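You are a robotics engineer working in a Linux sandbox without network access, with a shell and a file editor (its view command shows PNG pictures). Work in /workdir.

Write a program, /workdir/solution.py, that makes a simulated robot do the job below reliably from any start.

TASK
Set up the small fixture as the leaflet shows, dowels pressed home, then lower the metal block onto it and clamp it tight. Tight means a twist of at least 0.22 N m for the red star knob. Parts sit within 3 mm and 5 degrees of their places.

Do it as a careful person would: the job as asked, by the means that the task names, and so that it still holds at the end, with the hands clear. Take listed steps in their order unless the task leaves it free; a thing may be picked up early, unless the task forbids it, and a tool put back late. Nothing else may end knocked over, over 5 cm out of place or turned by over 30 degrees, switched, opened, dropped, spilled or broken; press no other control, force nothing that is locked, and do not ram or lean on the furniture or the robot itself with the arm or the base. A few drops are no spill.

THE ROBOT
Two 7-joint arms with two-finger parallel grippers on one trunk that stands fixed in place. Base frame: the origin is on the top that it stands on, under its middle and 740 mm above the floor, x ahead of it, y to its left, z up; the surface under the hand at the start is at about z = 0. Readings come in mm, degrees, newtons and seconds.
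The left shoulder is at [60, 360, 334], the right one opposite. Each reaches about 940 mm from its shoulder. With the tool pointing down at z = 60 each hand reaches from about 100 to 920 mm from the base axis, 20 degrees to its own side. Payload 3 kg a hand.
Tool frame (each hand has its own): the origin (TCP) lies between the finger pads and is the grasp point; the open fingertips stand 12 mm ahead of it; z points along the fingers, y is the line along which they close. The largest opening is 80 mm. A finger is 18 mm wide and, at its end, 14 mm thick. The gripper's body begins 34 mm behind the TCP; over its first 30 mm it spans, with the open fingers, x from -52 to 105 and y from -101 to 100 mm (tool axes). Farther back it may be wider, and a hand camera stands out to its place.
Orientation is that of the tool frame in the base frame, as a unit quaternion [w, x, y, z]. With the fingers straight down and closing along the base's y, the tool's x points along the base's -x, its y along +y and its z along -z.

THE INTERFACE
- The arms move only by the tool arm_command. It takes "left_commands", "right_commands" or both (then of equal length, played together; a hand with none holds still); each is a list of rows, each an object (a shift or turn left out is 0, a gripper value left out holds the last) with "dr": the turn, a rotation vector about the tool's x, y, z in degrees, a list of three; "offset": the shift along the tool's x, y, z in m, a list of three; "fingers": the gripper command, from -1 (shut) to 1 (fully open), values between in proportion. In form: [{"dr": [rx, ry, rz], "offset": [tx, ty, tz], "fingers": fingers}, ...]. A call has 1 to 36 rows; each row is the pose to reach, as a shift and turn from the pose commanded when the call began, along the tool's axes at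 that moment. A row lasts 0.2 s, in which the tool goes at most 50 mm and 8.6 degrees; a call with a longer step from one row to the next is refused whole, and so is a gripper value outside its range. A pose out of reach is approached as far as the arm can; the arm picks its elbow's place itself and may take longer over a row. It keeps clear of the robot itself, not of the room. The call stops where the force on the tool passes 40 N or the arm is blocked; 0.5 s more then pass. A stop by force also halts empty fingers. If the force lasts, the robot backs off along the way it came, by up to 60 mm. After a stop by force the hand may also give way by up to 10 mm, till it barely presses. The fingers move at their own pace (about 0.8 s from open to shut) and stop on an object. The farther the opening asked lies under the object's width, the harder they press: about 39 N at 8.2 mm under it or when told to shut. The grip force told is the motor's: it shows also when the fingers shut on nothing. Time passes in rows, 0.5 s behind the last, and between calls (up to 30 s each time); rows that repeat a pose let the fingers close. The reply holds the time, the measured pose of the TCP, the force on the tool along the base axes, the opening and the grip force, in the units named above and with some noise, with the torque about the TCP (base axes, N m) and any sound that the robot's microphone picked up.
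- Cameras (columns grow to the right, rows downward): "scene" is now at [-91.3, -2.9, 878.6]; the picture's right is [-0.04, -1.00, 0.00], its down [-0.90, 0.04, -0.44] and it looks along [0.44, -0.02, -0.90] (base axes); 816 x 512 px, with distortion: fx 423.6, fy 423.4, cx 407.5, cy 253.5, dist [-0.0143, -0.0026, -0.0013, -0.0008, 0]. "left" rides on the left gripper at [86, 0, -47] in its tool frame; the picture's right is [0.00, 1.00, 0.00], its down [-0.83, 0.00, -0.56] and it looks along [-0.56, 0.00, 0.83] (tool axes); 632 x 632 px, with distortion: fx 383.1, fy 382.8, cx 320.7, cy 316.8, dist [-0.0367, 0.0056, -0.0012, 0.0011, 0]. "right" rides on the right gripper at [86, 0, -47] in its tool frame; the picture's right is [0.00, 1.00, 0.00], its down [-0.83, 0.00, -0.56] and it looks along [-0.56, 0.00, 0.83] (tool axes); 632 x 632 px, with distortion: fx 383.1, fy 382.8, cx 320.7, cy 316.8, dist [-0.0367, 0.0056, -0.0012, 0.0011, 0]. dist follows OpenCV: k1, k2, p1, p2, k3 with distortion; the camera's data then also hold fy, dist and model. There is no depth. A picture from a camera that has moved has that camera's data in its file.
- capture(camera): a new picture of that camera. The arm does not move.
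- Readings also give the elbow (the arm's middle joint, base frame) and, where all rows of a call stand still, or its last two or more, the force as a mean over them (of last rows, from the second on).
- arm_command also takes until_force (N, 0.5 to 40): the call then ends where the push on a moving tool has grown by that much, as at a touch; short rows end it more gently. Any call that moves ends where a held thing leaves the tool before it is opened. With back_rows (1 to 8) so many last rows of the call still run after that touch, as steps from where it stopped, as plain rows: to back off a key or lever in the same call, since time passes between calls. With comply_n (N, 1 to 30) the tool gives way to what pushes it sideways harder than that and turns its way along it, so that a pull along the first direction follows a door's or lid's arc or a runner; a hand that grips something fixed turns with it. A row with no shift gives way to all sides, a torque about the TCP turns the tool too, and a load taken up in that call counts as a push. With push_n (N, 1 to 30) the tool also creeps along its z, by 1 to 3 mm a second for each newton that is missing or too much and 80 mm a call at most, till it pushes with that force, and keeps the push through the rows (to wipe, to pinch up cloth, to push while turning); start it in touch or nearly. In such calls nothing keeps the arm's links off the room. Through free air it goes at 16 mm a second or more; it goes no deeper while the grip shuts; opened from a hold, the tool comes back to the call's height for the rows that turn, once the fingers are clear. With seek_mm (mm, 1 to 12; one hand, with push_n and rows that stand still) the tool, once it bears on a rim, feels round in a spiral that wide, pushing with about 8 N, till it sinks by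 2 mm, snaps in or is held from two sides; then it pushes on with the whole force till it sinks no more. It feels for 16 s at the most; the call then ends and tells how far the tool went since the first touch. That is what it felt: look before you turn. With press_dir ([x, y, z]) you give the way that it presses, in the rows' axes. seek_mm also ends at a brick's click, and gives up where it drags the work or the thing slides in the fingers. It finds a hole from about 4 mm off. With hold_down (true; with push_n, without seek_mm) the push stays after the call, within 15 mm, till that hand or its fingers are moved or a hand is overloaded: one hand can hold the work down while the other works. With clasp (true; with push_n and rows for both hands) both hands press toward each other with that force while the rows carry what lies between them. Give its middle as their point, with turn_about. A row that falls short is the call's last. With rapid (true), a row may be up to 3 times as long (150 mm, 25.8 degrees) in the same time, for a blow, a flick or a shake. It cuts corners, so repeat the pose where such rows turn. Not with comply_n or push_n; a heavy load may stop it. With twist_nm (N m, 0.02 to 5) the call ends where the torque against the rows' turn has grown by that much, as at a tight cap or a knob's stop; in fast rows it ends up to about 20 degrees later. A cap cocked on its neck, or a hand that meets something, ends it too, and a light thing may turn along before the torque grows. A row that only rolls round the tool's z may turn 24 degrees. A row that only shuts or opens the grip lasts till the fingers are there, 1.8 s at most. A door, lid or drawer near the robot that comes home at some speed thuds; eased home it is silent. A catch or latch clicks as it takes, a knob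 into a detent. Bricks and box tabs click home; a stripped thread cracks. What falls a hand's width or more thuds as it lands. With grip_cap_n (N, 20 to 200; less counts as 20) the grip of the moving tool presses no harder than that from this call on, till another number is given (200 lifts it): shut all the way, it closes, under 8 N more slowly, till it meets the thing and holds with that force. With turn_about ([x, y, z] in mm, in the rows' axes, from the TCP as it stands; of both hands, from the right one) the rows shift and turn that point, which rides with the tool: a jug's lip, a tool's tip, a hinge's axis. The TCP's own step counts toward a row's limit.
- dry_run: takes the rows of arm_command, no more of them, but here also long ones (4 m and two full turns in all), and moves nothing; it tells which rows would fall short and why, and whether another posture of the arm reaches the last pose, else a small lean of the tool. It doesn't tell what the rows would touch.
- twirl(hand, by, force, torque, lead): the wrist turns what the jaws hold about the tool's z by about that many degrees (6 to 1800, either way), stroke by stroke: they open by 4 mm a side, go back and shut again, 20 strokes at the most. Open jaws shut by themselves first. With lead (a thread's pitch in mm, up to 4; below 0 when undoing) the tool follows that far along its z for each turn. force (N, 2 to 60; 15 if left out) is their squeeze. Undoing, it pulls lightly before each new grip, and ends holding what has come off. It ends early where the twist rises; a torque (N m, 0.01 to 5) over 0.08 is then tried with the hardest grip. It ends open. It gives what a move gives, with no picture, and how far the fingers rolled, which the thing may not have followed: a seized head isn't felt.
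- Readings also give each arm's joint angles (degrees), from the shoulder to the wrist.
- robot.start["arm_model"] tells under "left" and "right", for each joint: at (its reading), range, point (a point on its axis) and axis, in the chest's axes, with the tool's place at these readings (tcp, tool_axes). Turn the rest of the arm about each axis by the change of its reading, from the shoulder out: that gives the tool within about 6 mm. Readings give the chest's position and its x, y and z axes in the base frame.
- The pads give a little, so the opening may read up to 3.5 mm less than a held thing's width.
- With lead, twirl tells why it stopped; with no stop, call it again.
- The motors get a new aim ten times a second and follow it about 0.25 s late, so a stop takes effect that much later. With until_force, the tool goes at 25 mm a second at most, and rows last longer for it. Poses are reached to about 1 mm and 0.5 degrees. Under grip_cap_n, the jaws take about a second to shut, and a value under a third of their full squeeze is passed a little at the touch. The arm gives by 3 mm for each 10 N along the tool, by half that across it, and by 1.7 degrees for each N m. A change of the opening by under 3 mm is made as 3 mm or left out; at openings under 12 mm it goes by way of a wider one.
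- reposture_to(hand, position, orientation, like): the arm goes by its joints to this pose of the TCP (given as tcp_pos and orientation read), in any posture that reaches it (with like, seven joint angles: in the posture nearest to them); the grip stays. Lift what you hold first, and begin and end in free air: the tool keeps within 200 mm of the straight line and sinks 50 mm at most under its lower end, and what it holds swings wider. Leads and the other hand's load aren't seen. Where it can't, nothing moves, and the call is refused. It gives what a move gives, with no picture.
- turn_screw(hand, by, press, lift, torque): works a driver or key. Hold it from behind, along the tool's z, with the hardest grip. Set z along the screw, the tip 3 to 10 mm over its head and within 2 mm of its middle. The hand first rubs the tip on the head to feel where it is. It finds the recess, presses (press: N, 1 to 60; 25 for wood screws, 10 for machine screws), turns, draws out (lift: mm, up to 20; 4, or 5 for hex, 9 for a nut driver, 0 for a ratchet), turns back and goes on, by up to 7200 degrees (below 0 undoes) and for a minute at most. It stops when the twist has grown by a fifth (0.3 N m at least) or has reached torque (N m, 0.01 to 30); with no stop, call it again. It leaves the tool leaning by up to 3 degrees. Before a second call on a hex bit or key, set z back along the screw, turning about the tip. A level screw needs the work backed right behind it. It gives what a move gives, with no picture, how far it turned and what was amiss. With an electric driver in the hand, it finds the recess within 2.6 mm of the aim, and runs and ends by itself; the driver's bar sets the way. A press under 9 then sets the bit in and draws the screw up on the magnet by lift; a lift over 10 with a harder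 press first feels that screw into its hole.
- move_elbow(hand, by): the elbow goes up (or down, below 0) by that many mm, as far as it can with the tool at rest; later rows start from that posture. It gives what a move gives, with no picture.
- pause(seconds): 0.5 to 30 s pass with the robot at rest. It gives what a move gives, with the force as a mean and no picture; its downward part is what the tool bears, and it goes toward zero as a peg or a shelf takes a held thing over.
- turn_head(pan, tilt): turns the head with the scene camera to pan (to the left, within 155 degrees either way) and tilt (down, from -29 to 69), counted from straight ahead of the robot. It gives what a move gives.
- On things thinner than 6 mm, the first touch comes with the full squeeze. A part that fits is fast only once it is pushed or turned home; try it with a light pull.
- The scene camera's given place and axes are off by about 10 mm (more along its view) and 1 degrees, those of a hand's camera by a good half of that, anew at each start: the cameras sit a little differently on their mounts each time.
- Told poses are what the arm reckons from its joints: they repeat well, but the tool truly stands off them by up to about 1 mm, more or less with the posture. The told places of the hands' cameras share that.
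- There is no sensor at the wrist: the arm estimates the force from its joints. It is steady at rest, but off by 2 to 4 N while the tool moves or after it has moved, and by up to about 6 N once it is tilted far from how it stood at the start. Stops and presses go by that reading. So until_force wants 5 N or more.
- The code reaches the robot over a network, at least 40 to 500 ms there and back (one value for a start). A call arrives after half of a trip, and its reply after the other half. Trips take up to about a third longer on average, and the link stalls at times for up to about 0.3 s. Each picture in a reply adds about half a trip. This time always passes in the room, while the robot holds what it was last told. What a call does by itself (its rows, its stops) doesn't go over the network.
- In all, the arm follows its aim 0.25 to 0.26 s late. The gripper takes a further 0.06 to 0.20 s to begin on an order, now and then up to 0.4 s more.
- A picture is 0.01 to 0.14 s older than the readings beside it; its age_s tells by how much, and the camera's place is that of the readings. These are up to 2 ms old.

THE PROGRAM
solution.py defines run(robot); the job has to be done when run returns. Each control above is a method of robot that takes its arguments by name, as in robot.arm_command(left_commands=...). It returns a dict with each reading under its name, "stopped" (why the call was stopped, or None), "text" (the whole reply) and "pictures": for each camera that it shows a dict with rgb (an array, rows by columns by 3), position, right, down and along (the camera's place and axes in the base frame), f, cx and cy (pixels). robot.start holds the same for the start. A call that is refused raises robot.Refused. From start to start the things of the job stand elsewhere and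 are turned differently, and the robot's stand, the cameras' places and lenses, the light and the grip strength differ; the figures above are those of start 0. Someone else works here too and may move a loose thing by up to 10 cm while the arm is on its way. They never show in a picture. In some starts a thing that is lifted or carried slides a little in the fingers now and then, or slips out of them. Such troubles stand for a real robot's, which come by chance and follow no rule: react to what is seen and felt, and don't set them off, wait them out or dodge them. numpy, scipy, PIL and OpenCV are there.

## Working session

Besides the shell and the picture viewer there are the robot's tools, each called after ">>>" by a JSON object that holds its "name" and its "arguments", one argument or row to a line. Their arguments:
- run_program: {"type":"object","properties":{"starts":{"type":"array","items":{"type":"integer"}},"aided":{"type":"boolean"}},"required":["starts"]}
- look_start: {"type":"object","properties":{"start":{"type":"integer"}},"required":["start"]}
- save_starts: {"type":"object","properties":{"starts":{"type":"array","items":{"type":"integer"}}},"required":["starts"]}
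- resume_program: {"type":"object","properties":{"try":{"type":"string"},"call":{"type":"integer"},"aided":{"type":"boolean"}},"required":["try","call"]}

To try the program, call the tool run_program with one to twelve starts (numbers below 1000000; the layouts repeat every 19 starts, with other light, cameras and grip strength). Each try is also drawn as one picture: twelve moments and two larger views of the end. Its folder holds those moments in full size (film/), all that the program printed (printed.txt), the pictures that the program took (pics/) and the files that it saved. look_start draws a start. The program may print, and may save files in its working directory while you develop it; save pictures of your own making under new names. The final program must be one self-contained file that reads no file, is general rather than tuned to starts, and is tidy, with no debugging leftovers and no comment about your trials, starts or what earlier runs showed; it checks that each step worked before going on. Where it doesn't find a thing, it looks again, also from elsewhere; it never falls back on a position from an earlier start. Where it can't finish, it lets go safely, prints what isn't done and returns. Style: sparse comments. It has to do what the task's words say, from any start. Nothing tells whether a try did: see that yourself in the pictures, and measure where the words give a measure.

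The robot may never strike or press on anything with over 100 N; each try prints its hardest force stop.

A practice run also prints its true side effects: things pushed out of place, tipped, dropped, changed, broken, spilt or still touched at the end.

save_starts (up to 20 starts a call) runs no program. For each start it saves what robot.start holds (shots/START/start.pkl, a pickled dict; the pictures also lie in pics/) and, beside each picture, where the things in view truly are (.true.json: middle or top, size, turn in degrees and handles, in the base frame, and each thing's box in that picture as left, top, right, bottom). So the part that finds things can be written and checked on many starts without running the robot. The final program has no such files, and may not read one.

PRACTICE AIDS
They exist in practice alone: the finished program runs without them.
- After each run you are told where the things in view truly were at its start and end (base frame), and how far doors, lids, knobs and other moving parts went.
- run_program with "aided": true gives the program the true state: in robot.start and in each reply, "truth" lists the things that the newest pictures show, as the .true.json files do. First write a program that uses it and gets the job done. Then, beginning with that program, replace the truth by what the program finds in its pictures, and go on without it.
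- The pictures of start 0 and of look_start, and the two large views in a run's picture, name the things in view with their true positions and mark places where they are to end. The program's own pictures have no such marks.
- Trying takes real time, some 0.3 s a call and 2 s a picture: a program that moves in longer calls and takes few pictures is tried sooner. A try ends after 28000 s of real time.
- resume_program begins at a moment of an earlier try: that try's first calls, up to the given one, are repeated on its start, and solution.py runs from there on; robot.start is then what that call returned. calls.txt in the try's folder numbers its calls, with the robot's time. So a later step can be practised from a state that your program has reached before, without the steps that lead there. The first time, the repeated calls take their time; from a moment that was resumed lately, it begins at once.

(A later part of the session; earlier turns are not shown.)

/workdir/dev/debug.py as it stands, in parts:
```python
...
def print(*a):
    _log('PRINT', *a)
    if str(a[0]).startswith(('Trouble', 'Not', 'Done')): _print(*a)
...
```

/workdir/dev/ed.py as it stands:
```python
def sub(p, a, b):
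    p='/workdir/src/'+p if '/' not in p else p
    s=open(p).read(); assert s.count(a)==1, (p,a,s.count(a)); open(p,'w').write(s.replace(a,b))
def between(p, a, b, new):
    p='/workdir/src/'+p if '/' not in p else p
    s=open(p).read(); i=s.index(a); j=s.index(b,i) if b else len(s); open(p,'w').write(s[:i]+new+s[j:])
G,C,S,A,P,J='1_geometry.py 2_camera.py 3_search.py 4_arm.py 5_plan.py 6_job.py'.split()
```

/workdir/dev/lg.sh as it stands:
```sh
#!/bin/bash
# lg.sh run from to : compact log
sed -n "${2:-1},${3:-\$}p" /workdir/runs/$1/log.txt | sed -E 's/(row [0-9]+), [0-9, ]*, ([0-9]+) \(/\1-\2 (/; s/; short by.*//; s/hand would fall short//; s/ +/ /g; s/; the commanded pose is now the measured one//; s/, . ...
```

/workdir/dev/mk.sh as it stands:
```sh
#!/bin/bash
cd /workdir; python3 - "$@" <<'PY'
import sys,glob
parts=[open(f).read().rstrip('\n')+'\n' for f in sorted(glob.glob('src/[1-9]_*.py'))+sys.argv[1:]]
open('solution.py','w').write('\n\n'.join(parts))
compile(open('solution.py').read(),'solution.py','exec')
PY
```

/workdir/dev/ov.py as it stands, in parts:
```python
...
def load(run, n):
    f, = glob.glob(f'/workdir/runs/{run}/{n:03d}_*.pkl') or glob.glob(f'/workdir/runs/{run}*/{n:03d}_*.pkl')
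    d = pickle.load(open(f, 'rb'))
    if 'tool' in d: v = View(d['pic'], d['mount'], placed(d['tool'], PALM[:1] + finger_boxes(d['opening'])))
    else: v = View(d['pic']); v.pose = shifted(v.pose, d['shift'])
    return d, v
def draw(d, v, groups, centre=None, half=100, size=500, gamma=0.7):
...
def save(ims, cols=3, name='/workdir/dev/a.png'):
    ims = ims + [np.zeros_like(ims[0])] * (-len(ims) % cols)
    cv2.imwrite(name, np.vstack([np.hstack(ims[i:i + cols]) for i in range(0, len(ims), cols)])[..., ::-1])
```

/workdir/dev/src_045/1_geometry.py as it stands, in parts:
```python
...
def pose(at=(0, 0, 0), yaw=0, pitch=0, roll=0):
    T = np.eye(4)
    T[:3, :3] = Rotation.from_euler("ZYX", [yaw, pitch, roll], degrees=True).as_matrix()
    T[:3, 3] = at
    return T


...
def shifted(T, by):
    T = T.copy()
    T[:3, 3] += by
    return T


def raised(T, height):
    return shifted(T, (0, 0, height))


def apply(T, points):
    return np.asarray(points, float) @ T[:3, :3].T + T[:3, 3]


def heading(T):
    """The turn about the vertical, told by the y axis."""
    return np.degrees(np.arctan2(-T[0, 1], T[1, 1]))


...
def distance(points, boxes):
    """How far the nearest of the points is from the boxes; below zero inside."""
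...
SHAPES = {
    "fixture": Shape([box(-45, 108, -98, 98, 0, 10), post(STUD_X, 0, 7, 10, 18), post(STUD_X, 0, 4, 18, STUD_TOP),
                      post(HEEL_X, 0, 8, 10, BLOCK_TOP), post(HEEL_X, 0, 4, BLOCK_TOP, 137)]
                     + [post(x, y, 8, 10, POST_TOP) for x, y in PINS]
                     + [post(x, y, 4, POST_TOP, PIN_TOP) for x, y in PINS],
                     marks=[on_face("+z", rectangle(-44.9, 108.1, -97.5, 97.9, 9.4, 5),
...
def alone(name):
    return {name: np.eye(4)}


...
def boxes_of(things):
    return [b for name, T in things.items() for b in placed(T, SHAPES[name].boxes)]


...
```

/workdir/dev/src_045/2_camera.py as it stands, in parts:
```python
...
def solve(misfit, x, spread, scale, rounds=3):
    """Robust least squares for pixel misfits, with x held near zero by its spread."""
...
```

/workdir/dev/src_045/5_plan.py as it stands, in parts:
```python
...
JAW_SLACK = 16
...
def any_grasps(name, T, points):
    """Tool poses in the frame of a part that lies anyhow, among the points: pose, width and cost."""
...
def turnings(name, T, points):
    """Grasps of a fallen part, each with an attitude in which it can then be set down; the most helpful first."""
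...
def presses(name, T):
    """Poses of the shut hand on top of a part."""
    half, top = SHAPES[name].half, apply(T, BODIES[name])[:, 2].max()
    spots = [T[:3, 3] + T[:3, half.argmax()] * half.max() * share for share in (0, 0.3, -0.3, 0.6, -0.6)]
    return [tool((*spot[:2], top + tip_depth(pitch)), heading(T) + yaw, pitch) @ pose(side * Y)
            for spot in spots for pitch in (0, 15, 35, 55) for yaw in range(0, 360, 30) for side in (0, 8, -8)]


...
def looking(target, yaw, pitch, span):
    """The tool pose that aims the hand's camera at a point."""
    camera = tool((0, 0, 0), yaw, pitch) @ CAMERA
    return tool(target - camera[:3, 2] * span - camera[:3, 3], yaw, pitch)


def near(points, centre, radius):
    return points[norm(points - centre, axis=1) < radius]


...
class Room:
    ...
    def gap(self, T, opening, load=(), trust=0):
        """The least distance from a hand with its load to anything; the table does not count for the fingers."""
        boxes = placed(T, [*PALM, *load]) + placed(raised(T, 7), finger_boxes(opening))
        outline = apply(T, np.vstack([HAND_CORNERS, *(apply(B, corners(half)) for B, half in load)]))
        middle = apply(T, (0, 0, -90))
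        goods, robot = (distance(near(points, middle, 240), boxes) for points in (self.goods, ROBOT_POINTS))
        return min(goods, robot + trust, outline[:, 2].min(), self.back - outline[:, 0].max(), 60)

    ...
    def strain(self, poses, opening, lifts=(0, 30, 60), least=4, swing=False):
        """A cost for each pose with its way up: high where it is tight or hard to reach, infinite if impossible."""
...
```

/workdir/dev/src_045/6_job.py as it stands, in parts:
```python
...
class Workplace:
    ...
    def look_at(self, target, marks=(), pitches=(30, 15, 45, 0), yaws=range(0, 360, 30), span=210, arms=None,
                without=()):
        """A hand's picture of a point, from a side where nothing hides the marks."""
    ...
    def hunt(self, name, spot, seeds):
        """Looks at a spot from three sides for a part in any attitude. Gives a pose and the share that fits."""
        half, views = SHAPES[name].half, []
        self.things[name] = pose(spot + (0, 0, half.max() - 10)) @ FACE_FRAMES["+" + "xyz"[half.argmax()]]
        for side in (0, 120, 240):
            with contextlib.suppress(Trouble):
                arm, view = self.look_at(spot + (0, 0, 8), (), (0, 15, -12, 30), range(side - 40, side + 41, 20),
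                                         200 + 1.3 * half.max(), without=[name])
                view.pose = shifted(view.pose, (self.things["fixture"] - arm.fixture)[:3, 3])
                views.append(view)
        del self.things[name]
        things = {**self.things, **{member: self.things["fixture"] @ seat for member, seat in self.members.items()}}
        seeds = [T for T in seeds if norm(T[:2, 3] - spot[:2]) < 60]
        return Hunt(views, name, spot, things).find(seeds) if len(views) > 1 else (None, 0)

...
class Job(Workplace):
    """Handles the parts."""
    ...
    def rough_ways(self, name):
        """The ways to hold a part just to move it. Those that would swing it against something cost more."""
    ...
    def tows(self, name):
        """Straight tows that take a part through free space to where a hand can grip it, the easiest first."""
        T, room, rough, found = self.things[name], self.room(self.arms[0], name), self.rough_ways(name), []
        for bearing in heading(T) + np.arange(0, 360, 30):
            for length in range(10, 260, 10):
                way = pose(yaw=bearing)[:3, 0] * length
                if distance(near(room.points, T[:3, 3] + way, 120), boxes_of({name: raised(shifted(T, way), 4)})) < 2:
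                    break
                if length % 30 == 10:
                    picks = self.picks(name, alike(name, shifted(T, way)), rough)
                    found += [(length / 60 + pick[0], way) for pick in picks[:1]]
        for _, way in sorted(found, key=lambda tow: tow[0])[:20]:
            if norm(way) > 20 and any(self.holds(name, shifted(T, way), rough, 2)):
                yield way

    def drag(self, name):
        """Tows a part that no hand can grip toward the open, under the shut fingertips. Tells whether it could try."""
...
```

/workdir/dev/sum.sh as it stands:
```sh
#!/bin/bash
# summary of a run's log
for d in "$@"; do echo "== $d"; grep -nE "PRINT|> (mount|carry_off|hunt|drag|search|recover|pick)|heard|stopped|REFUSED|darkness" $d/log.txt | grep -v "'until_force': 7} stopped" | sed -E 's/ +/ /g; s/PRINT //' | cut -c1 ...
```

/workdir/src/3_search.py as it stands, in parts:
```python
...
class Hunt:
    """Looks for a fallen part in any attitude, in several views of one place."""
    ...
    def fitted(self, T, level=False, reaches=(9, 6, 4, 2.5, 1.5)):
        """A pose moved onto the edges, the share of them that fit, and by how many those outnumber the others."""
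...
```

View /workdir/dev/a.png

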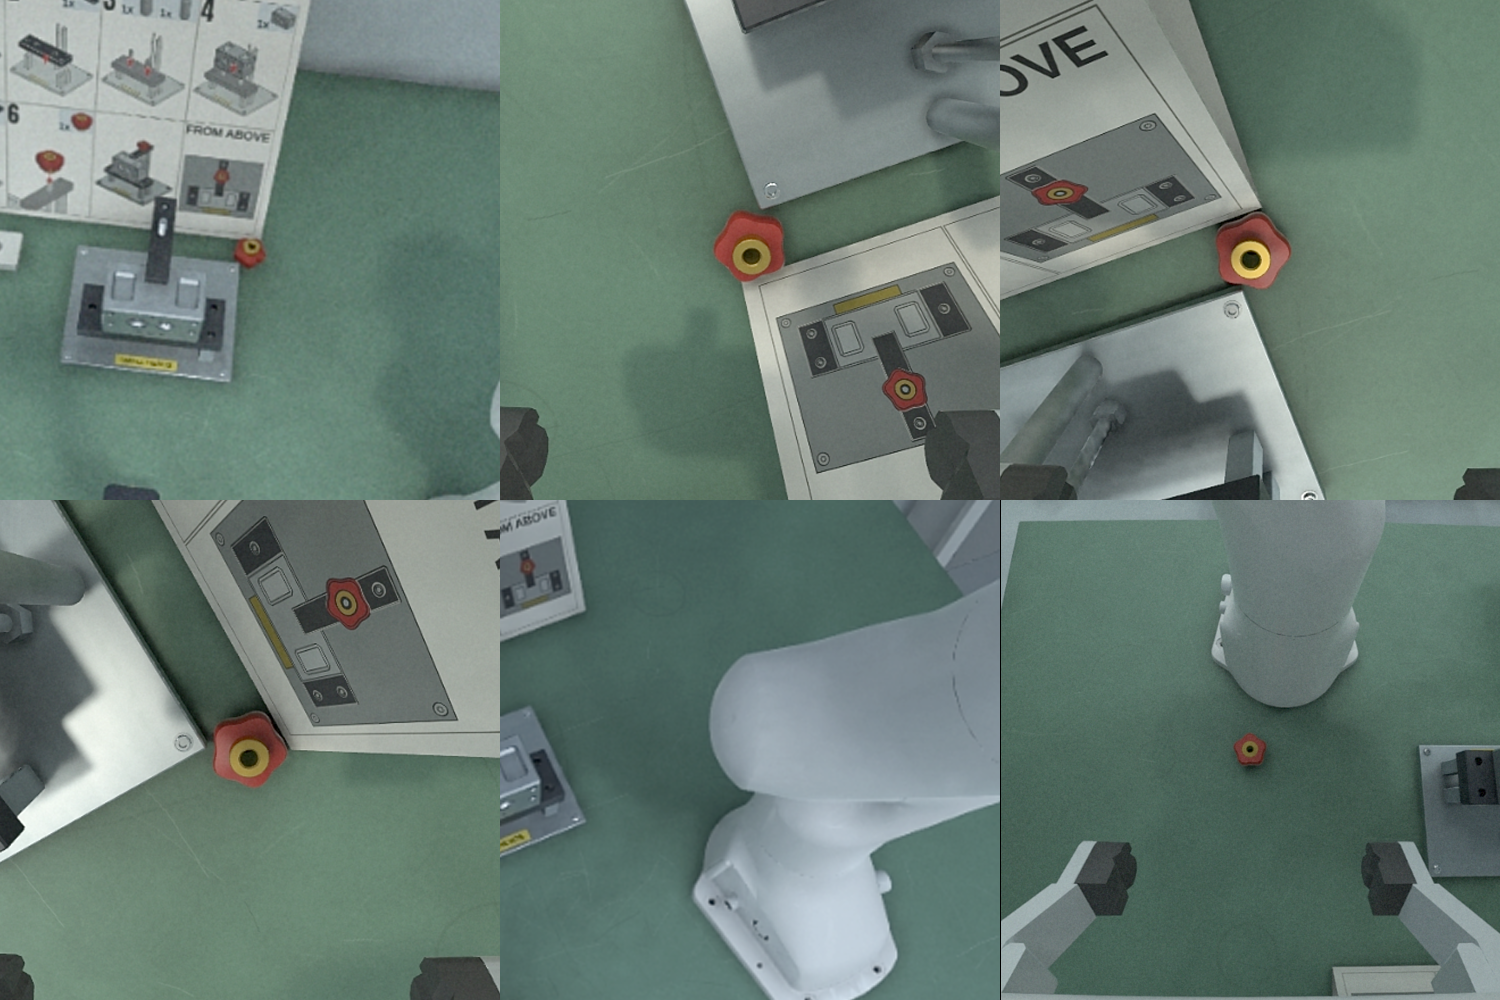

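```bash
cd /workdir/dev && ls ../runs/045_start86/*.st ../runs/045_start89/*.st && cat > off.py <<'E'
from ov import *
class Fake:
    class Refused(Exception): pass
    def __init__(s,start): s.start=start
    def dry_run(s,**k): return {'text':'ok'}
def job(path):
    st=pickle.load(open('/workdir/runs/'+path,'rb'))
    j=Job(Fake(st['start'])); j.things,j.members=st['things'],st['members']
    for a,(m,f) in zip(j.arms,st['arms']):
        a.mount,a.fixture=m,f; a.pose=a.home.copy(); a.joints=a.chain.solve([a.home])[0][0]
    j.make_way=lambda arm:None
    for a in j.arms: a.raise_elbow=lambda:None
    return j
E
cat > t64.py <<'E'
from off import *
import time
j=job('045_start86/state_knob_326.st'); name='knob'; T=j.things[name]; print(T, j.things['leaflet'], j.things['fixture'])
room=j.room(j.arms[0],name)
pts=near(room.points,T[:3,3],150)
print('any',len(list(any_grasps(name,T,pts))),'turnings',len(turnings(name,T,pts)))
for g,w,c in any_grasps(name,T,pts):
    P=T@g; print(P[:3,3],heading(P),P[:3,2],[ (round(j.room(a,name).gap(P,w+JAW_SLACK),1), j.room(a,name).strain([P],w+JAW_SLACK,swing=True)) for a in j.arms])
poses=np.array(presses(name,T))
for a in j.arms: print(np.isfinite(j.room(a,name).strain(poses,0,swing=True)).sum(),len(poses))
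print(list(j.tows(name)))
print(len(j.rough_ways(name)))
E
python3 t64.py
```

```text
../runs/045_start86/state_block_191.st
../runs/045_start86/state_knob_267.st
../runs/045_start86/state_knob_295.st
../runs/045_start86/state_knob_326.st
../runs/045_start86/state_knob_348.st
../runs/045_start86/state_knob_384.st
../runs/045_start86/state_knob_403.st
../runs/045_start86/state_knob_426.st
../runs/045_start86/state_plate_47.st
../runs/045_start86/state_strap_227.st
../runs/045_start86/state_thick_139.st
../runs/045_start86/state_thin_82.st
../runs/045_start89/state_block_441.st
../runs/045_start89/state_block_502.st
../runs/045_start89/state_knob_582.st
../runs/045_start89/state_knob_629.st
../runs/045_start89/state_knob_720.st
../runs/045_start89/state_knob_824.st
../runs/045_start89/state_knob_939.st
../runs/045_start89/state_plate_51.st
../runs/045_start89/state_plate_88.st
../runs/045_start89/state_strap_548.st
../runs/045_start89/state_thick_171.st
../runs/045_start89/state_thick_197.st
../runs/045_start89/state_thick_308.st
../runs/045_start89/state_thin_110.st
[[  -1.     -0.04    0.02  400.65]
 [  -0.04    1.     -0.02 -110.08]
 [  -0.02   -0.02   -1.     11.89]
 [   0.      0.      0.      1.  ]] [[  1.     0.02   0.   421.44]
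 [ -0.02   1.    -0.    92.69]
 [ -0.     0.     1.     0.02]
 [  0.     0.     0.     1.  ]] [[  1.     0.01   0.   275.78]
 [ -0.01   1.     0.    -1.19]
 [ -0.    -0.     1.     0.3 ]
 [  0.     0.     0.     1.  ]]
any 66 turnings 22
[ 400.56 -110.01   16.72] 2.0088473561463345 [ 0.45  0.   -0.89] [(np.float64(-11.0), array([inf])), (np.float64(-11.9), array([inf]))]
[ 396.89 -110.14   16.65] 2.0088473561463345 [ 0.45  0.   -0.89] [(np.float64(-14.1), array([inf])), (np.float64(-15.0), array([inf]))]
[ 404.22 -109.88   16.79] 2.0088473561463345 [ 0.45  0.   -0.89] [(np.float64(-7.7), array([inf])), (np.float64(-8.6), array([inf]))]
[ 400.51 -109.97   19.13] 2.0088473561463345 [ 0.45  0.   -0.89] [(np.float64(-10.0), array([inf])), (np.float64(-10.8), array([inf]))]
[ 393.23 -110.27   16.58] 2.0088473561463345 [ 0.45  0.   -0.89] [(np.float64(-16.5), array([inf])), (np.float64(-16.7), array([inf]))]
[ 400.56 -110.01   16.72] 2.0088473561463345 [ 0.37 -0.   -0.93] [(np.float64(-4.0), array([inf])), (np.float64(-5.0), array([inf]))]
[ 396.89 -110.14   16.65] 2.0088473561463345 [ 0.37 -0.   -0.93] [(np.float64(-4.0), array([inf])), (np.float64(-5.0), array([inf]))]
[ 404.22 -109.88   16.79] 2.0088473561463345 [ 0.37 -0.   -0.93] [(np.float64(-4.0), array([inf])), (np.float64(-5.0), array([inf]))]
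[ 400.51 -109.97   19.13] 2.0088473561463345 [ 0.37 -0.   -0.93] [(np.float64(-4.0), array([inf])), (np.float64(-5.0), array([inf]))]
[ 404.17 -109.84   19.2 ] 2.0088473561463345 [ 0.37 -0.   -0.93] [(np.float64(-4.0), array([inf])), (np.float64(-5.0), array([inf]))]
[ 404.22 -109.88   16.79] 2.0088473561463345 [ 0.21 -0.01 -0.98] [(np.float64(-4.0), array([inf])), (np.float64(-5.0), array([inf]))]
[ 400.56 -110.01   16.72] 2.0088473561463345 [ 0.21 -0.01 -0.98] [(np.float64(-4.0), array([inf])), (np.float64(-5.0), array([inf]))]
[ 396.89 -110.14   16.65] 2.0088473561463345 [ 0.21 -0.01 -0.98] [(np.float64(-4.0), array([inf])), (np.float64(-5.0), array([inf]))]
[ 404.17 -109.84   19.2 ] 2.0088473561463345 [ 0.21 -0.01 -0.98] [(np.float64(-4.0), array([inf])), (np.float64(-5.0), array([inf]))]
[ 400.51 -109.97   19.13] 2.0088473561463345 [ 0.21 -0.01 -0.98] [(np.float64(-4.0), array([inf])), (np.float64(-5.0), array([inf]))]
[ 400.6  -110.05   14.3 ] 2.0088473561463345 [ 0.   -0.02 -1.  ] [(np.float64(-4.5), array([inf])), (np.float64(-5.0), array([inf]))]
[ 396.94 -110.18   14.23] 2.0088473561463345 [ 0.   -0.02 -1.  ] [(np.float64(-4.0), array([inf])), (np.float64(-5.0), array([inf]))]
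[ 404.27 -109.92   14.37] 2.0088473561463345 [ 0.   -0.02 -1.  ] [(np.float64(-7.3), array([inf])), (np.float64(-7.3), array([inf]))]
[ 400.56 -110.01   16.72] 2.0088473561463345 [ 0.   -0.02 -1.  ] [(np.float64(-4.5), array([inf])), (np.float64(-5.0), array([inf]))]
[ 396.89 -110.14   16.65] 2.0088473561463345 [ 0.   -0.02 -1.  ] [(np.float64(-4.0), array([inf])), (np.float64(-5.0), array([inf]))]
[ 404.22 -109.88   16.79] 2.0088473561463345 [ 0.   -0.02 -1.  ] [(np.float64(-5.0), array([inf])), (np.float64(-5.0), array([inf]))]
[ 400.56 -110.01   16.72] 2.0088473561463345 [-0.34 -0.03 -0.94] [(np.float64(-14.0), array([inf])), (np.float64(-14.0), array([inf]))]
[ 404.22 -109.88   16.79] 2.0088473561463345 [-0.34 -0.03 -0.94] [(np.float64(-13.8), array([inf])), (np.float64(-13.8), array([inf]))]
[ 400.51 -109.97   19.13] 2.0088473561463345 [-0.34 -0.03 -0.94] [(np.float64(-14.4), array([inf])), (np.float64(-14.4), array([inf]))]
[ 400.56 -110.01   16.72] 2.0088473561463345 [-0.57 -0.03 -0.82] [(np.float64(-47.3), array([inf])), (np.float64(-47.3), array([inf]))]
[ 404.22 -109.88   16.79] 2.0088473561463345 [-0.57 -0.03 -0.82] [(np.float64(-47.1), array([inf])), (np.float64(-47.1), array([inf]))]
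[ 400.51 -109.97   19.13] 2.0088473561463345 [-0.57 -0.03 -0.82] [(np.float64(-47.3), array([inf])), (np.float64(-47.3), array([inf]))]
[ 404.17 -109.84   19.2 ] 2.0088473561463345 [-0.57 -0.03 -0.82] [(np.float64(-47.3), array([inf])), (np.float64(-47.3), array([inf]))]
[ 400.51 -109.97   19.13] 2.0088473561463345 [-0.71 -0.04 -0.71] [(np.float64(-28.2), array([inf])), (np.float64(-28.2), array([inf]))]
[ 400.56 -110.01   16.72] -177.99115264385367 [-0.45 -0.03 -0.89] [(np.float64(-22.9), array([inf])), (np.float64(-22.9), array([inf]))]
[ 404.22 -109.88   16.79] -177.99115264385367 [-0.45 -0.03 -0.89] [(np.float64(-25.7), array([inf])), (np.float64(-25.7), array([inf]))]
[ 400.51 -109.97   19.13] -177.99115264385367 [-0.45 -0.03 -0.89] [(np.float64(-21.8), array([inf])), (np.float64(-21.8), array([inf]))]
[ 400.56 -110.01   16.72] -177.99115264385367 [-0.37 -0.03 -0.93] [(np.float64(-10.8), array([inf])), (np.float64(-10.8), array([inf]))]
[ 404.22 -109.88   16.79] -177.99115264385367 [-0.37 -0.03 -0.93] [(np.float64(-13.1), array([inf])), (np.float64(-13.1), array([inf]))]
[ 400.51 -109.97   19.13] -177.99115264385367 [-0.37 -0.03 -0.93] [(np.float64(-9.3), array([inf])), (np.float64(-9.3), array([inf]))]
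[ 407.88 -109.75   16.86] -177.99115264385367 [-0.37 -0.03 -0.93] [(np.float64(-16.1), array([inf])), (np.float64(-16.1), array([inf]))]
[ 400.56 -110.01   16.72] -177.99115264385367 [-0.21 -0.02 -0.98] [(np.float64(-6.7), array([inf])), (np.float64(-6.7), array([inf]))]
[ 396.89 -110.14   16.65] -177.99115264385367 [-0.21 -0.02 -0.98] [(np.float64(-6.3), array([inf])), (np.float64(-6.3), array([inf]))]
[ 404.22 -109.88   16.79] -177.99115264385367 [-0.21 -0.02 -0.98] [(np.float64(-6.7), array([inf])), (np.float64(-6.7), array([inf]))]
[ 400.51 -109.97   19.13] -177.99115264385367 [-0.21 -0.02 -0.98] [(np.float64(-6.7), array([inf])), (np.float64(-6.7), array([inf]))]
[ 396.85 -110.1    19.06] -177.99115264385367 [-0.21 -0.02 -0.98] [(np.float64(-6.7), array([inf])), (np.float64(-6.7), array([inf]))]
[ 407.88 -109.75   16.86] -177.99115264385367 [-0.21 -0.02 -0.98] [(np.float64(-6.7), array([inf])), (np.float64(-6.7), array([inf]))]
[ 400.6  -110.05   14.3 ] -177.99115264385367 [ 0.   -0.02 -1.  ] [(np.float64(-6.3), array([inf])), (np.float64(-6.3), array([inf]))]
[ 404.27 -109.92   14.37] -177.99115264385367 [ 0.   -0.02 -1.  ] [(np.float64(-6.4), array([inf])), (np.float64(-6.4), array([inf]))]
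[ 396.94 -110.18   14.23] -177.99115264385367 [ 0.   -0.02 -1.  ] [(np.float64(-6.1), array([inf])), (np.float64(-6.1), array([inf]))]
[ 400.56 -110.01   16.72] -177.99115264385367 [ 0.   -0.02 -1.  ] [(np.float64(-6.3), array([inf])), (np.float64(-6.3), array([inf]))]
[ 404.22 -109.88   16.79] -177.99115264385367 [ 0.   -0.02 -1.  ] [(np.float64(-6.4), array([inf])), (np.float64(-6.4), array([inf]))]
[ 396.89 -110.14   16.65] -177.99115264385367 [ 0.   -0.02 -1.  ] [(np.float64(-6.1), array([inf])), (np.float64(-6.1), array([inf]))]
[ 400.56 -110.01   16.72] -177.99115264385367 [ 0.34 -0.   -0.94] [(np.float64(-11.2), array([inf])), (np.float64(-11.2), array([inf]))]
[ 404.22 -109.88   16.79] -177.99115264385367 [ 0.34 -0.   -0.94] [(np.float64(-13.4), array([inf])), (np.float64(-13.4), array([inf]))]
[ 396.89 -110.14   16.65] -177.99115264385367 [ 0.34 -0.   -0.94] [(np.float64(-8.2), array([inf])), (np.float64(-8.2), array([inf]))]
[ 400.51 -109.97   19.13] -177.99115264385367 [ 0.34 -0.   -0.94] [(np.float64(-9.9), array([inf])), (np.float64(-9.9), array([inf]))]
[ 393.23 -110.27   16.58] -177.99115264385367 [ 0.34 -0.   -0.94] [(np.float64(-4.8), array([inf])), (np.float64(-5.0), array([inf]))]
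[ 404.17 -109.84   19.2 ] -177.99115264385367 [ 0.34 -0.   -0.94] [(np.float64(-11.1), array([inf])), (np.float64(-11.1), array([inf]))]
[ 400.56 -110.01   16.72] -177.99115264385367 [ 0.57  0.01 -0.82] [(np.float64(-21.8), array([inf])), (np.float64(-22.0), array([inf]))]
[ 404.22 -109.88   16.79] -177.99115264385367 [ 0.57  0.01 -0.82] [(np.float64(-19.3), array([inf])), (np.float64(-20.0), array([inf]))]
[ 400.51 -109.97   19.13] -177.99115264385367 [ 0.57  0.01 -0.82] [(np.float64(-21.0), array([inf])), (np.float64(-21.6), array([inf]))]
[ 400.56 -110.01   16.72] -177.99115264385367 [ 0.71  0.01 -0.71] [(np.float64(-23.2), array([inf])), (np.float64(-23.6), array([inf]))]
[ 396.89 -110.14   16.65] -177.99115264385367 [ 0.71  0.01 -0.71] [(np.float64(-23.4), array([inf])), (np.float64(-23.1), array([inf]))]
[ 400.51 -109.97   19.13] -177.99115264385367 [ 0.71  0.01 -0.71] [(np.float64(-24.3), array([inf])), (np.float64(-23.9), array([inf]))]
[ 396.85 -110.1    19.06] -177.99115264385367 [ 0.71  0.01 -0.71] [(np.float64(-24.2), array([inf])), (np.float64(-24.5), array([inf]))]
[ 393.23 -110.27   16.58] -177.99115264385367 [ 0.71  0.01 -0.71] [(np.float64(-24.3), array([inf])), (np.float64(-24.0), array([inf]))]
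[ 400.56 -110.01   16.72] -177.99115264385367 [ 0.77  0.02 -0.64] [(np.float64(-24.1), array([inf])), (np.float64(-23.9), array([inf]))]
[ 396.89 -110.14   16.65] -177.99115264385367 [ 0.77  0.02 -0.64] [(np.float64(-24.4), array([inf])), (np.float64(-24.5), array([inf]))]
[ 396.85 -110.1    19.06] -177.99115264385367 [ 0.77  0.02 -0.64] [(np.float64(-24.5), array([inf])), (np.float64(-24.4), array([inf]))]
[ 400.51 -109.97   19.13] -177.99115264385367 [ 0.77  0.02 -0.64] [(np.float64(-24.3), array([inf])), (np.float64(-24.3), array([inf]))]
9 720
2 720
[]
62
```

```bash
cd /workdir && PYTHONPATH=dev python3 - <<'E'
from ed import *
sub(J,'''        T, room, rough, found = self.things[name], self.room(self.arms[0], name), self.rough_ways(name), []
        for bearing in heading(T) + np.arange(0, 360, 30):
            for length in range(10, 260, 10):
                way = pose(yaw=bearing)[:3, 0] * length
                if distance(near(room.points, T[:3, 3] + way, 120), boxes_of({name: raised(shifted(T, way), 4)})) < 2:
                    break
''','''        T, room, rough, found = self.things[name], self.room(self.arms[0], name), self.rough_ways(name), []

        def clearance(way):
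            return distance(near(room.points, T[:3, 3] + way, 120), boxes_of({name: raised(shifted(T, way), 4)}))

        least = min(2, clearance(0 * Z) - 0.5)
        for bearing in heading(T) + np.arange(0, 360, 30):
            for length in range(10, 260, 10):
                way = pose(yaw=bearing)[:3, 0] * length
                if clearance(way) < least:
                    break
''')
E
cd dev && cat > t64.py <<'E'
from off import *
import time
j=job('045_start86/state_knob_326.st'); name='knob'; T=j.things[name]
poses=np.array(presses(name,T))
for a in j.arms:
    s=j.room(a,name).strain(poses,0,swing=True)
    for P,c in zip(poses[np.isfinite(s)],s[np.isfinite(s)]): print(a.side,P[:3,3],round(heading(P)),P[:3,2],round(c,1))
t=time.time();print(list(j.tows(name)),time.time()-t)
j.tow=lambda arm,name,P,way: print('TOW',arm.side,P[:3,3],heading(P),P[:3,2],way)
t=time.time();print(j.drag(name),time.time()-t)
E
python3 t64.py
```

```text
left [ 407.71 -113.84   37.51] -118 [ 0.12  0.23 -0.97] 3.4
left [ 404.89 -116.87   38.58] -148 [ 0.49  0.3  -0.82] 3.1
left [ 407.71 -113.84   38.58] -118 [ 0.27  0.51 -0.82] 3.0
left [ 407.71 -113.84   37.85] -118 [ 0.38  0.72 -0.57] 3.0
left [ 395.23 -118.28   35.59] 2 [ 0.  0. -1.] 4.9
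left [ 410.58 -116.67   38.58] -148 [ 0.49  0.3  -0.82] 4.2
left [ 389.54 -118.48   35.59] 2 [ 0.  0. -1.] 4.9
left [ 385.5  -117.55   35.59] 152 [-0.  0. -1.] 4.2
left [ 396.32 -114.24   37.85] -118 [ 0.38  0.72 -0.57] 4.6
right [ 407.71 -113.84   37.51] -118 [ 0.12  0.23 -0.97] 11.1
right [ 385.5  -117.55   35.59] 152 [-0.  0. -1.] 7.0
[array([-32.85, -61.81,   0.  ]), array([-84.8 , -53.01,   0.  ]), array([  3.51, -99.94,   0.  ]), array([  2.45, -69.96,   0.  ]), array([  1.4 , -39.98,   0.  ]), array([-46.93, -88.3 ,   0.  ]), array([   4.56, -129.92,    0.  ]), array([-18.77, -35.32,   0.  ]), array([   5.61, -159.9 ,    0.  ]), array([-59.36, -37.1 ,   0.  ]), array([ -61.01, -114.79,    0.  ]), array([-33.92, -21.2 ,   0.  ]), array([   6.66, -189.88,    0.  ]), array([-110.24,  -68.91,    0.  ]), array([   7.71, -219.86,    0.  ]), array([ -75.09, -141.28,    0.  ]), array([   8.76, -249.85,    0.  ]), array([ -89.17, -167.77,    0.  ]), array([-135.67,  -84.81,    0.  ]), array([-103.25, -194.26,    0.  ])] 38.5294668674469
TOW left [ 407.71 -113.84   37.85] -117.99115264385364 [ 0.38  0.72 -0.57] [-32.85 -61.81   0.  ]
True 31.274662971496582
```

```bash
cd /workdir && PYTHONPATH=dev python3 - <<'E'
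from ed import *
sub(J,'''        def clearance(way):
            return distance(near(room.points, T[:3, 3] + way, 120), boxes_of({name: raised(shifted(T, way), 4)}))

        least = min(2, clearance(0 * Z) - 0.5)
''','''        def contacts(way):
            return (np.abs(apply(inv(shifted(T, way + 4 * Z)), room.points)) < SHAPES[name].half + 2).all(1).sum()

''')
sub(J,'''                if clearance(way) < least:
''','''                if contacts(way) > contacts(0 * way):
''')
E
cd dev; python3 t64.py | tail -3
```

```text
[array([-32.85, -61.81,   0.  ]), array([-84.8 , -53.01,   0.  ]), array([  3.51, -99.94,   0.  ]), array([  2.45, -69.96,   0.  ]), array([  1.4 , -39.98,   0.  ]), array([-46.93, -88.3 ,   0.  ]), array([   4.56, -129.92,    0.  ]), array([-18.77, -35.32,   0.  ]), array([   5.61, -159.9 ,    0.  ]), array([-59.36, -37.1 ,   0.  ]), array([ -61.01, -114.79,    0.  ]), array([-33.92, -21.2 ,   0.  ]), array([   6.66, -189.88,    0.  ]), array([-110.24,  -68.91,    0.  ]), array([   7.71, -219.86,    0.  ]), array([ -75.09, -141.28,    0.  ]), array([   8.76, -249.85,    0.  ]), array([ -89.17, -167.77,    0.  ]), array([-135.67,  -84.81,    0.  ]), array([-103.25, -194.26,    0.  ])] 38.92282438278198
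TOW left [ 407.71 -113.84   37.85] -117.99115264385364 [ 0.38  0.72 -0.57] [-32.85 -61.81   0.  ]
True 30.502434968948364
```

```bash
cd /workdir/dev && cat > t65.py <<'E'
from off import *
j=job('045_start89/state_knob_720.st'); j.things.pop('knob',None)
for spot in ([188,-401,11.5],[170,-300,10],[120,-480,10],[120,150,10],[100,0,10],[620,-500,10],[640,300,10]):
  spot=np.array(spot,float); print(spot)
  j.things['knob']=pose(spot+(0,0,9))
  for span in (225,300,380):
    out=[]
    for pitch in (-24,-12,0,15,30):
        yaws=np.arange(0,360,20); poses=[looking(spot+(0,0,8),y,pitch,span) for y in yaws]
        s=[np.isfinite(j.room(a).strain(poses,80,(0,30),15)) for a in j.arms]
        out.append(''.join('B' if l and r else 'L' if l else 'R' if r else '.' for l,r in zip(*s)))
    print(span,*out)
E
python3 t65.py
```

```text
[ 188.  -401.    11.5]
225 .......RRRLL...... .........LL....... .........L........ .................. ..................
300 .....RRRRRBBLL.... .......RRRLL...... .........LL....... .................. ..................
380 ...RRRRRRRBBBLL... ....RRRRRRBBLL.... .......RRRBL...... .................. ..................
[ 170. -300.   10.]
225 ........LLBL..L... ........LLLLL..... .................. .................. ..................
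300 .......RRBBBBBB... ........LLBLLLL... ........LLLLL..... .................. ..................
380 .....RRRRBBBBB.... .......RRBBBBBLL.. .......LLBBBLLL... .................. ..................
[ 120. -480.   10.]
225 .....RRR.......... .................. .................. .................. ..................
300 ..RRRRRRRR.L...... .....RRR.......... .................. .................. ..................
380 .RRRRRRRRRRBL....L ..RRRRRRRRRL...... ....RRRR.......... .................. ..................
[120. 150.  10.]
225 .....B.BBBR....... R....BBBRR........ RRRRRRRRRR........ R........RRRRRR.RR B........R....LLBB
300 .....BBBBBBR...... R....BBBBBR....... R...BBBBRR........ R..RRRR..R.RR...R. B........R....LLBB
380 L...LLBBBBBB...... B....BBBBBBR...... R....BBBBB........ BBBRRRRRRR........ B........R.BBBLLBB
[100.   0.  10.]
225 ....LL....BBRRR... .....LLBBBBBRR.... ......BBBBBBB..... ..B.............B. BBBRR.........LLBB
300 ..L....BBBBB....R. ...LLLLBBBBBRRRR.. .....BBBBBBBBB.... .................. BBBRR.........LLBB
380 .RL....BBBBB....RL .......BBBBB...... ....BBBBBBBBBBB... .......BBBBB...... BBBRR.........LLBB
[ 620. -500.   10.]
225 RRR..............R RRR.............RR R................. .................. ..................
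300 RRRR.............R RRRR...........RRR RRR.............RR .................. ..................
380 .RRR............B. RRRR............RR RRR.............RR .................. ..................
[640. 300.  10.]
225 BB..............LL LB...............L L................. .................. ..................
300 BB.............LLL BB..............LL LL...............L .................. ..................
380 RBB............LLL BBB............LLL LBB.............LL .................. ..................
```

```bash
cd /workdir && PYTHONPATH=dev python3 - <<'E'
from ed import *
sub(J,'''        for side in (0, 120, 240):
            with contextlib.suppress(Trouble):
                arm, view = self.look_at(spot + (0, 0, 8), (), (0, 15, -12, 30), range(side - 40, side + 41, 20),
                                         200 + 1.3 * half.max(), without=[name])
                view.pose = shifted(view.pose, (self.things["fixture"] - arm.fixture)[:3, 3])
                views.append(view)
''','''        close = [((0, 15, -12, 30), range(yaw - 40, yaw + 41, 20), 200 + 1.3 * half.max()) for yaw in (0, 120, 240)]
        distant = [((0, -12, -24), (yaw, yaw + 20), 340) for yaw in range(0, 360, 60)]
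        for side in close + distant:
            with contextlib.suppress(Trouble):
                arm, view = self.look_at(spot + (0, 0, 8), (), *side, without=[name])
                view.pose = shifted(view.pose, (self.things["fixture"] - arm.fixture)[:3, 3])
                views.append(view)
            if len(views) == 3:
                break
''')
E
awk 'length>120' src/*.py; dev/mk.sh dev/debug.py; echo "/workdir/runs/045_start86/state_knob_326.st knob" > dev/resume.txt; sed -n 320,330p runs/045_start86/calls.txt
```

```text
320 677.0 s dry_run
321 677.3 s dry_run
322 681.6 s arm_command
323 681.9 s capture
324 707.0 s pause
325 709.6 s arm_command
326 710.8 s pause
327 711.2 s dry_run
328 719.1 s arm_command
329 720.8 s arm_command
330 722.2 s reposture_to
```

>>> {"name": "resume_program", "arguments": {
  "try": "045_start86",
  "call": 326,
  "aided": true
}}

```text
start 86: the program ran to its end; ended at 1703 s after 342 calls; force stops 1, the hardest at 40 N; side effects: none; picture: runs/046_start86/film.png
truly, at the start (base frame, mm): pallet plate middle [180.0, 201.0, 9.0], turned 161.0 degrees; metal block middle [83.0, -196.0, 29.0], turned -130.0 degrees; clamp strap middle [344.0, -240.0, 6.0], turned -97.0 degrees; thin dowel middle [312.0, 399.0, 6.0], turned -95.0 degrees; thick dowel middle [295.0, 190.0, 8.0], turned 59.0 degrees; red star knob middle [444.0, -191.0, 12.0], turned -41.0 degrees; leaflet middle [515.0, 89.0, 133.0], turned -90.0 degrees; dowel holder middle [365.0, 220.0, 8.0], turned -90.0 degrees
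truly, at the end (base frame, mm): pallet plate middle [275.0, 0.0, 59.0], turned -90.0 degrees; metal block middle [275.0, 0.0, 97.0], turned -90.0 degrees; clamp strap middle [330.0, 0.0, 132.0], turned -90.0 degrees; red star knob middle [337.0, 0.0, 150.0], turned -62.0 degrees
Trouble: the right arm was stopped on its way: stopped in row 8 (right hand): the held thing left the tool; the commanded pose is now the measured one
Trouble: the right arm was stopped on its way: stopped in row 29 (right hand): the held thing left the tool; the commanded pose is now the measured one
Done: the block is clamped.
```

```bash
cd /workdir && W=170 dev/sum.sh runs/046_start86
```

```text
== runs/046_start86
7: > mount knob
13: > hunt knob [ 400.6 -110.1 11.9] list
22: best False <[ 402. -109.5 11.8] y20.3> [11.6 1. 99.3] q 0.57
23: best True <[ 404.4 -109.8 10.9] y-109.2> [-12.3 26. 95.8] q 0.59
41: > carry_off knob generator
43: > drag knob
48: #41 t849 arm_co r [ 403.4 -116.7 37.5] f [-0.9 -1. 1.1] o 0.0 q [-17 29 36 146 103 37 6] {'until_force': 6} stopped in row 15 (right hand): TOUCH
67: > carry_off knob generator
69: > drag knob
74: #68 t959 arm_co l [ 399.7 -111. 37.5] f [-1.4 0.6 0.4] o 0.0 q [ 43 68 32 66 -48 110 -11] {'until_force': 6} stopped in row 15 (left hand): TOUCH
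91: > carry_off knob generator
92: > pick right knob <[ 378.4 -143.1 11.5] y75.7>
105: #100 t1033 arm_co r [ 391.6 -187.1 45.3] f [-0.6 0. -0.3] o 0.0 q [ -2 16 27 154 50 17 -137] stopped in row 8 (right hand): the held thing left the tool; the command
106: Trouble: the right arm was stopped on its way: stopped in row 8 (right hand): the held thing left the tool; the commanded pose is now the measured one
107: > recover knob
111: > mount knob
119: > hunt knob [ 378.4 -143.1 11.5] list
129: best False <[ 378.5 -142.9 14. ] y-24.8> [-1.1 11.2 99.4] q 0.23
130: best True <[ 393.6 -166.3 9.1] y4.3> [-2.5 23.7 97.1] q 0.45
140: > hunt knob [ 396.7 -169. 11.5] list
153: best False <[ 397. -169.6 11.7] y-30.3> [ -1. 0.2 -100. ] q 0.65
154: best True <[ 397. -169.5 11.8] y-102.5> [ -1.4 1.1 -100. ] q 0.67
157: > carry_off knob takewhile
160: > pick right knob <[ 397. -169.6 11.7] y-30.3>
174: #172 t1215 arm_co r [ 397.2 -321.4 51.1] f [-0.8 -1.4 0.9] o 15.4 q [ 86 28 -67 163 137 40 -136] stopped in row 29 (right hand): the held thing left the tool; the co
175: Trouble: the right arm was stopped on its way: stopped in row 29 (right hand): the held thing left the tool; the commanded pose is now the measured one
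176: > recover knob
180: > mount knob
194: > hunt knob [ 358.9 -322.9 11.5] list
203: best False <[ 361.9 -325.8 19. ] y-50.4> [-80. 55.4 -22.9] q 0.38
204: best True <[ 363.9 -327.2 16.3] y179.1> [-58.4 37.4 72. ] q 0.72
207: > carry_off knob takewhile
210: > pick left knob <[ 363.9 -327.2 16.3] y179.1>
229: #219 t1312 arm_co l [ 440.9 -240.1 18.6] f [ 0.1 0.7 -1.8] o 37.5 q [ -91 -63 143 83 28 45 -101] {'until_force': 8} stopped in row 16 (left hand): TOUCH
242: > hunt knob [ 440.6 -240.7 13.1] list
249: best False <[ 441.7 -240.6 12.6] y63.1> [ 1.8 -3.6 99.9] q 0.84
262: > pick right knob <[ 441.4 -241. 11.5] y63.9>
288: #266 t1408 arm_co r [337.7 -0.9 172.8] f [-1.6 0.1 0.9] o 38.3 q [ -12 0 65 146 0 34 -127] {'until_force': 10} stopped in row 6 (right hand): TOUCH
300: #272 t1417 arm_co r [337.4 -0.8 172.7] f [-2.8 1.1 1.6] o 38.3 q [ -12 -1 65 147 -1 33 -126] {'until_force': 10} stopped in row 7 (right hand): TOUCH
301: #273 t1424 arm_co r [336.9 -0.7 161.4] f [-0.7 2.8 -4. ] o 38.3 q [ -13 3 65 147 -8 31 -121] {'push_n': 8, 'seek_mm': 4, 'press_dir': [-0.0320009757248456, -0.001839
302: #274 t1425 arm_co r [336.8 -0.7 161.4] f [-2.8 0.9 -0.5] o 38.3 q [ -13 3 65 147 -8 31 -121] {'until_force': 10} stopped in row 2 (right hand): TOUCH
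314: measure [-0.2 0.4 0.2]
329: measure [0.1 0.2 4. ]
346: #305 t1642 twirl l [336.5 -0.2 157.4] f [ 0.4 -2.2 0.8] o 57.8 q [ 7 3 45 146 -4 32 47] {'by': 720, 'force': 20, 'torque': 0.22, 'lead': 1.25} fingers rolled: 1.0 | 
370: turn_on 0.5299999999999999
382: turn_on 0.6699999999999999
391: measure [-0.1 0.3 0.9]
394: Done: the block is clamped.
```

View /workdir/runs/046_start86/film.png

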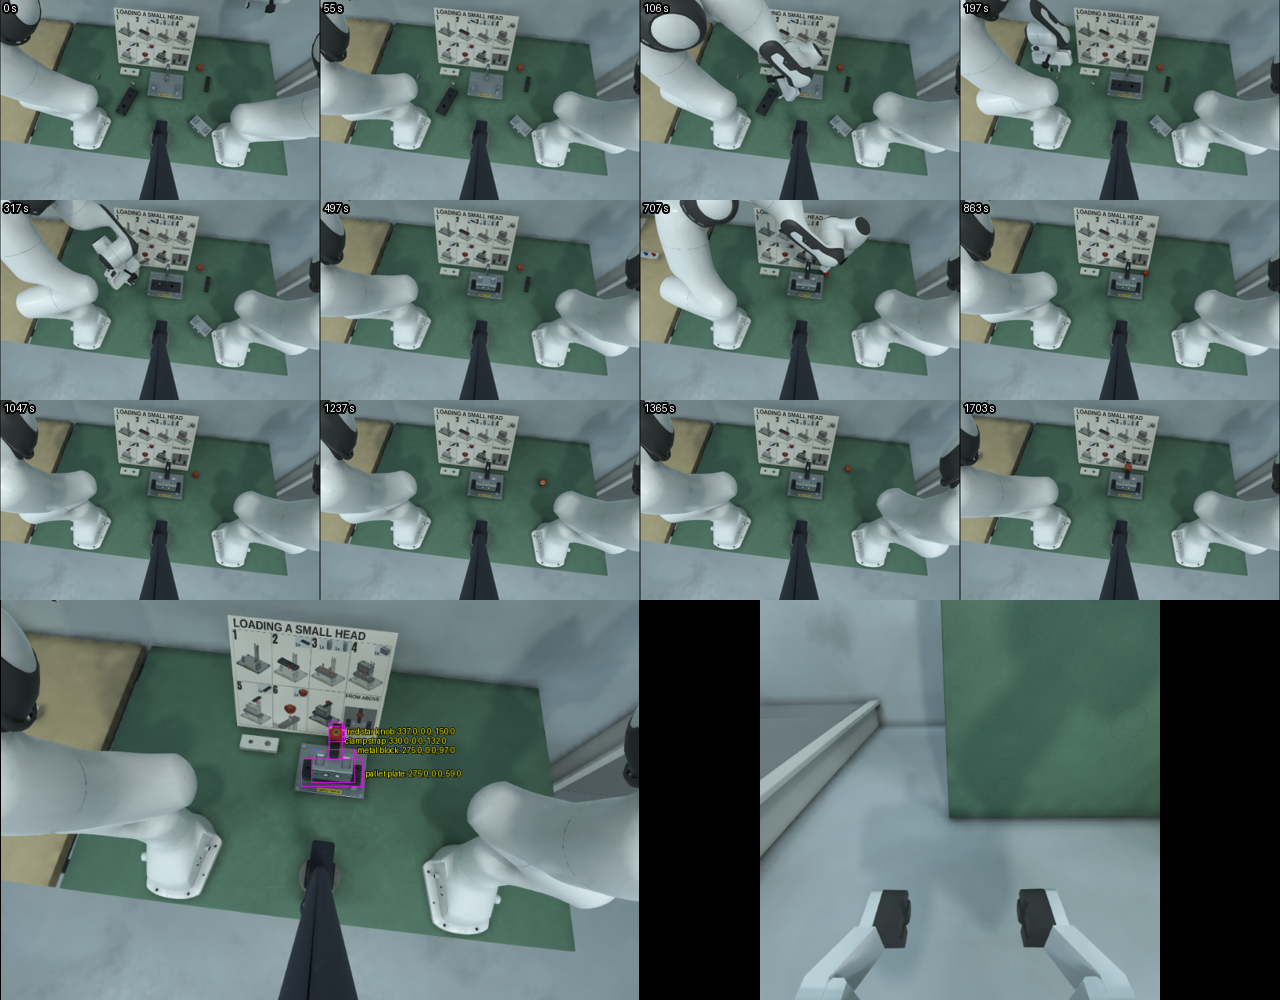

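```bash
cd /workdir/dev && W=170 ./lg.sh 046_start86 7 42 | grep -v dry_run; cat > t66.py <<'E'
from ov import *
run='046_start86'
def hv(run,pics,name='knob'):
    views=[];ds=[]
    for n in pics:
        d,v=load(run,n); v.pose=shifted(v.pose,(d['things']['fixture']-d['fixture'])[:3,3]); views.append(v); ds.append(d)
    things={k:T for k,T in d['things'].items() if k!=name}; things.update({m:things['fixture']@s for m,s in d['members'].items()})
    return ds,views,things
if __name__=='__main__':
    ds,views,things=hv(run,(3,4,5))
    h=Hunt(views,'knob',np.array([400.6,-110.1,11.9]),things)
    ims=[]
    for pitch in (0,180):
        T,q,n=max((h.fitted(pose((400.6,-110.1,11.5),yaw,pitch),True) for yaw in range(0,72,9)),key=lambda o:o[1]); print(pitch,T[:3,3],q,n)
        ims+=[draw(d,v,[(alone('whole knob'),T,(0,255,0))],T[:3,3],50) for d,v in zip(ds,views)]
    save(ims)
E
python3 t66.py
```

```text
> mount knob
> set_right knob
> locate knob
pic 002 scene #6
= ['knob']
> hunt knob [ 400.6 -110.1 11.9] list
#9 t733 l [398.7 -54.9 193.6] f [-2. 0.3 0.3] o 79.9 q [ 5 20 46 120 -8 58 37] 
#10 t735 l [ 397.8 -108.5 165.4] f [ 0.2 1. -1. ] o 79.9 q [ 13 31 42 110 -14 60 42] 
pic 003 left #11
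#14 t743 l [ 402.3 -110.6 164.6] f [-0.8 0.7 -3. ] o 79.9 q [ 2 32 58 120 -56 52 -72] 
#15 t745 l [ 403.6 -110.6 164.6] f [-0.5 -1.3 -1.2] o 79.9 q [ -7 34 63 124 -63 43 -102] 
pic 004 left #16
#19 t750 l [ 403. -108.4 164.3] f [-0.6 -1.4 -0.7] o 79.9 q [ 6 32 55 116 -50 58 -51] 
pic 005 left #20
PRINT best False <[ 402. -109.5 11.8] y20.3> [11.6 1. 99.3] q 0.57
PRINT best True <[ 404.4 -109.8 10.9] y-109.2> [-12.3 26. 95.8] q 0.59
= (<[ 402. -109.5 11.8] y20.3>, 0.5653946014794494)
= <[ 402. -109.5 11.8] y20.3>
> bring knob
> inspect knob
#22 t768 l [434. 566.5 393.9] f [-1.6 0.1 -1.7] o 79.9 q [-54 -25 22 133 9 71 -47] 
#23 t770 l [429.3 617.8 399.4] f [-1.1 -2.7 -2.3] o 79.9 q [-60 -21 22 129 8 71 -42] 
#24 t772 repost l [429.4 617.7 399.6] f [-1.2 -3. -1.6] o 79.9 q [-45 -20 9 129 3 70 -38] 
#25 t773 repost l [429.1 618. 399.9] f [-1. -1.8 -1.3] o 79.9 q [-35 -19 0 129 0 70 -35] 
pic 006 scene #26
= ['knob']
#29 t783 r [ 435.4 -156.1 226.5] f [ 0.6 -2.3 1.6] o 79.9 q [ 0 -14 32 150 -9 40 -93] 
#30 t785 r [ 400. -108.8 142.7] f [-1.2 -0.2 -0.1] o 79.9 q [ -4 -1 41 154 -33 25 -83] 
pic 007 right #31
<[ 401.1 -110.6 11.5] y-32.9>
#33 t795 r [ 439. -561.7 381.8] f [-0.6 0.4 -2.3] o 79.9 q [-37 -22 9 134 2 69 -48] 
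#34 t797 r [ 428.5 -618.2 399.2] f [-0.6 1. 0.5] o 79.9 q [-42 -19 6 129 2 70 -37] 
> carry_off knob generator
= False
0 [ 400.63 -110.1    11.5 ] 0.5326530612244897 54.80000000000002
180 [ 400.84 -110.16   11.5 ] 0.546875 58.45
```

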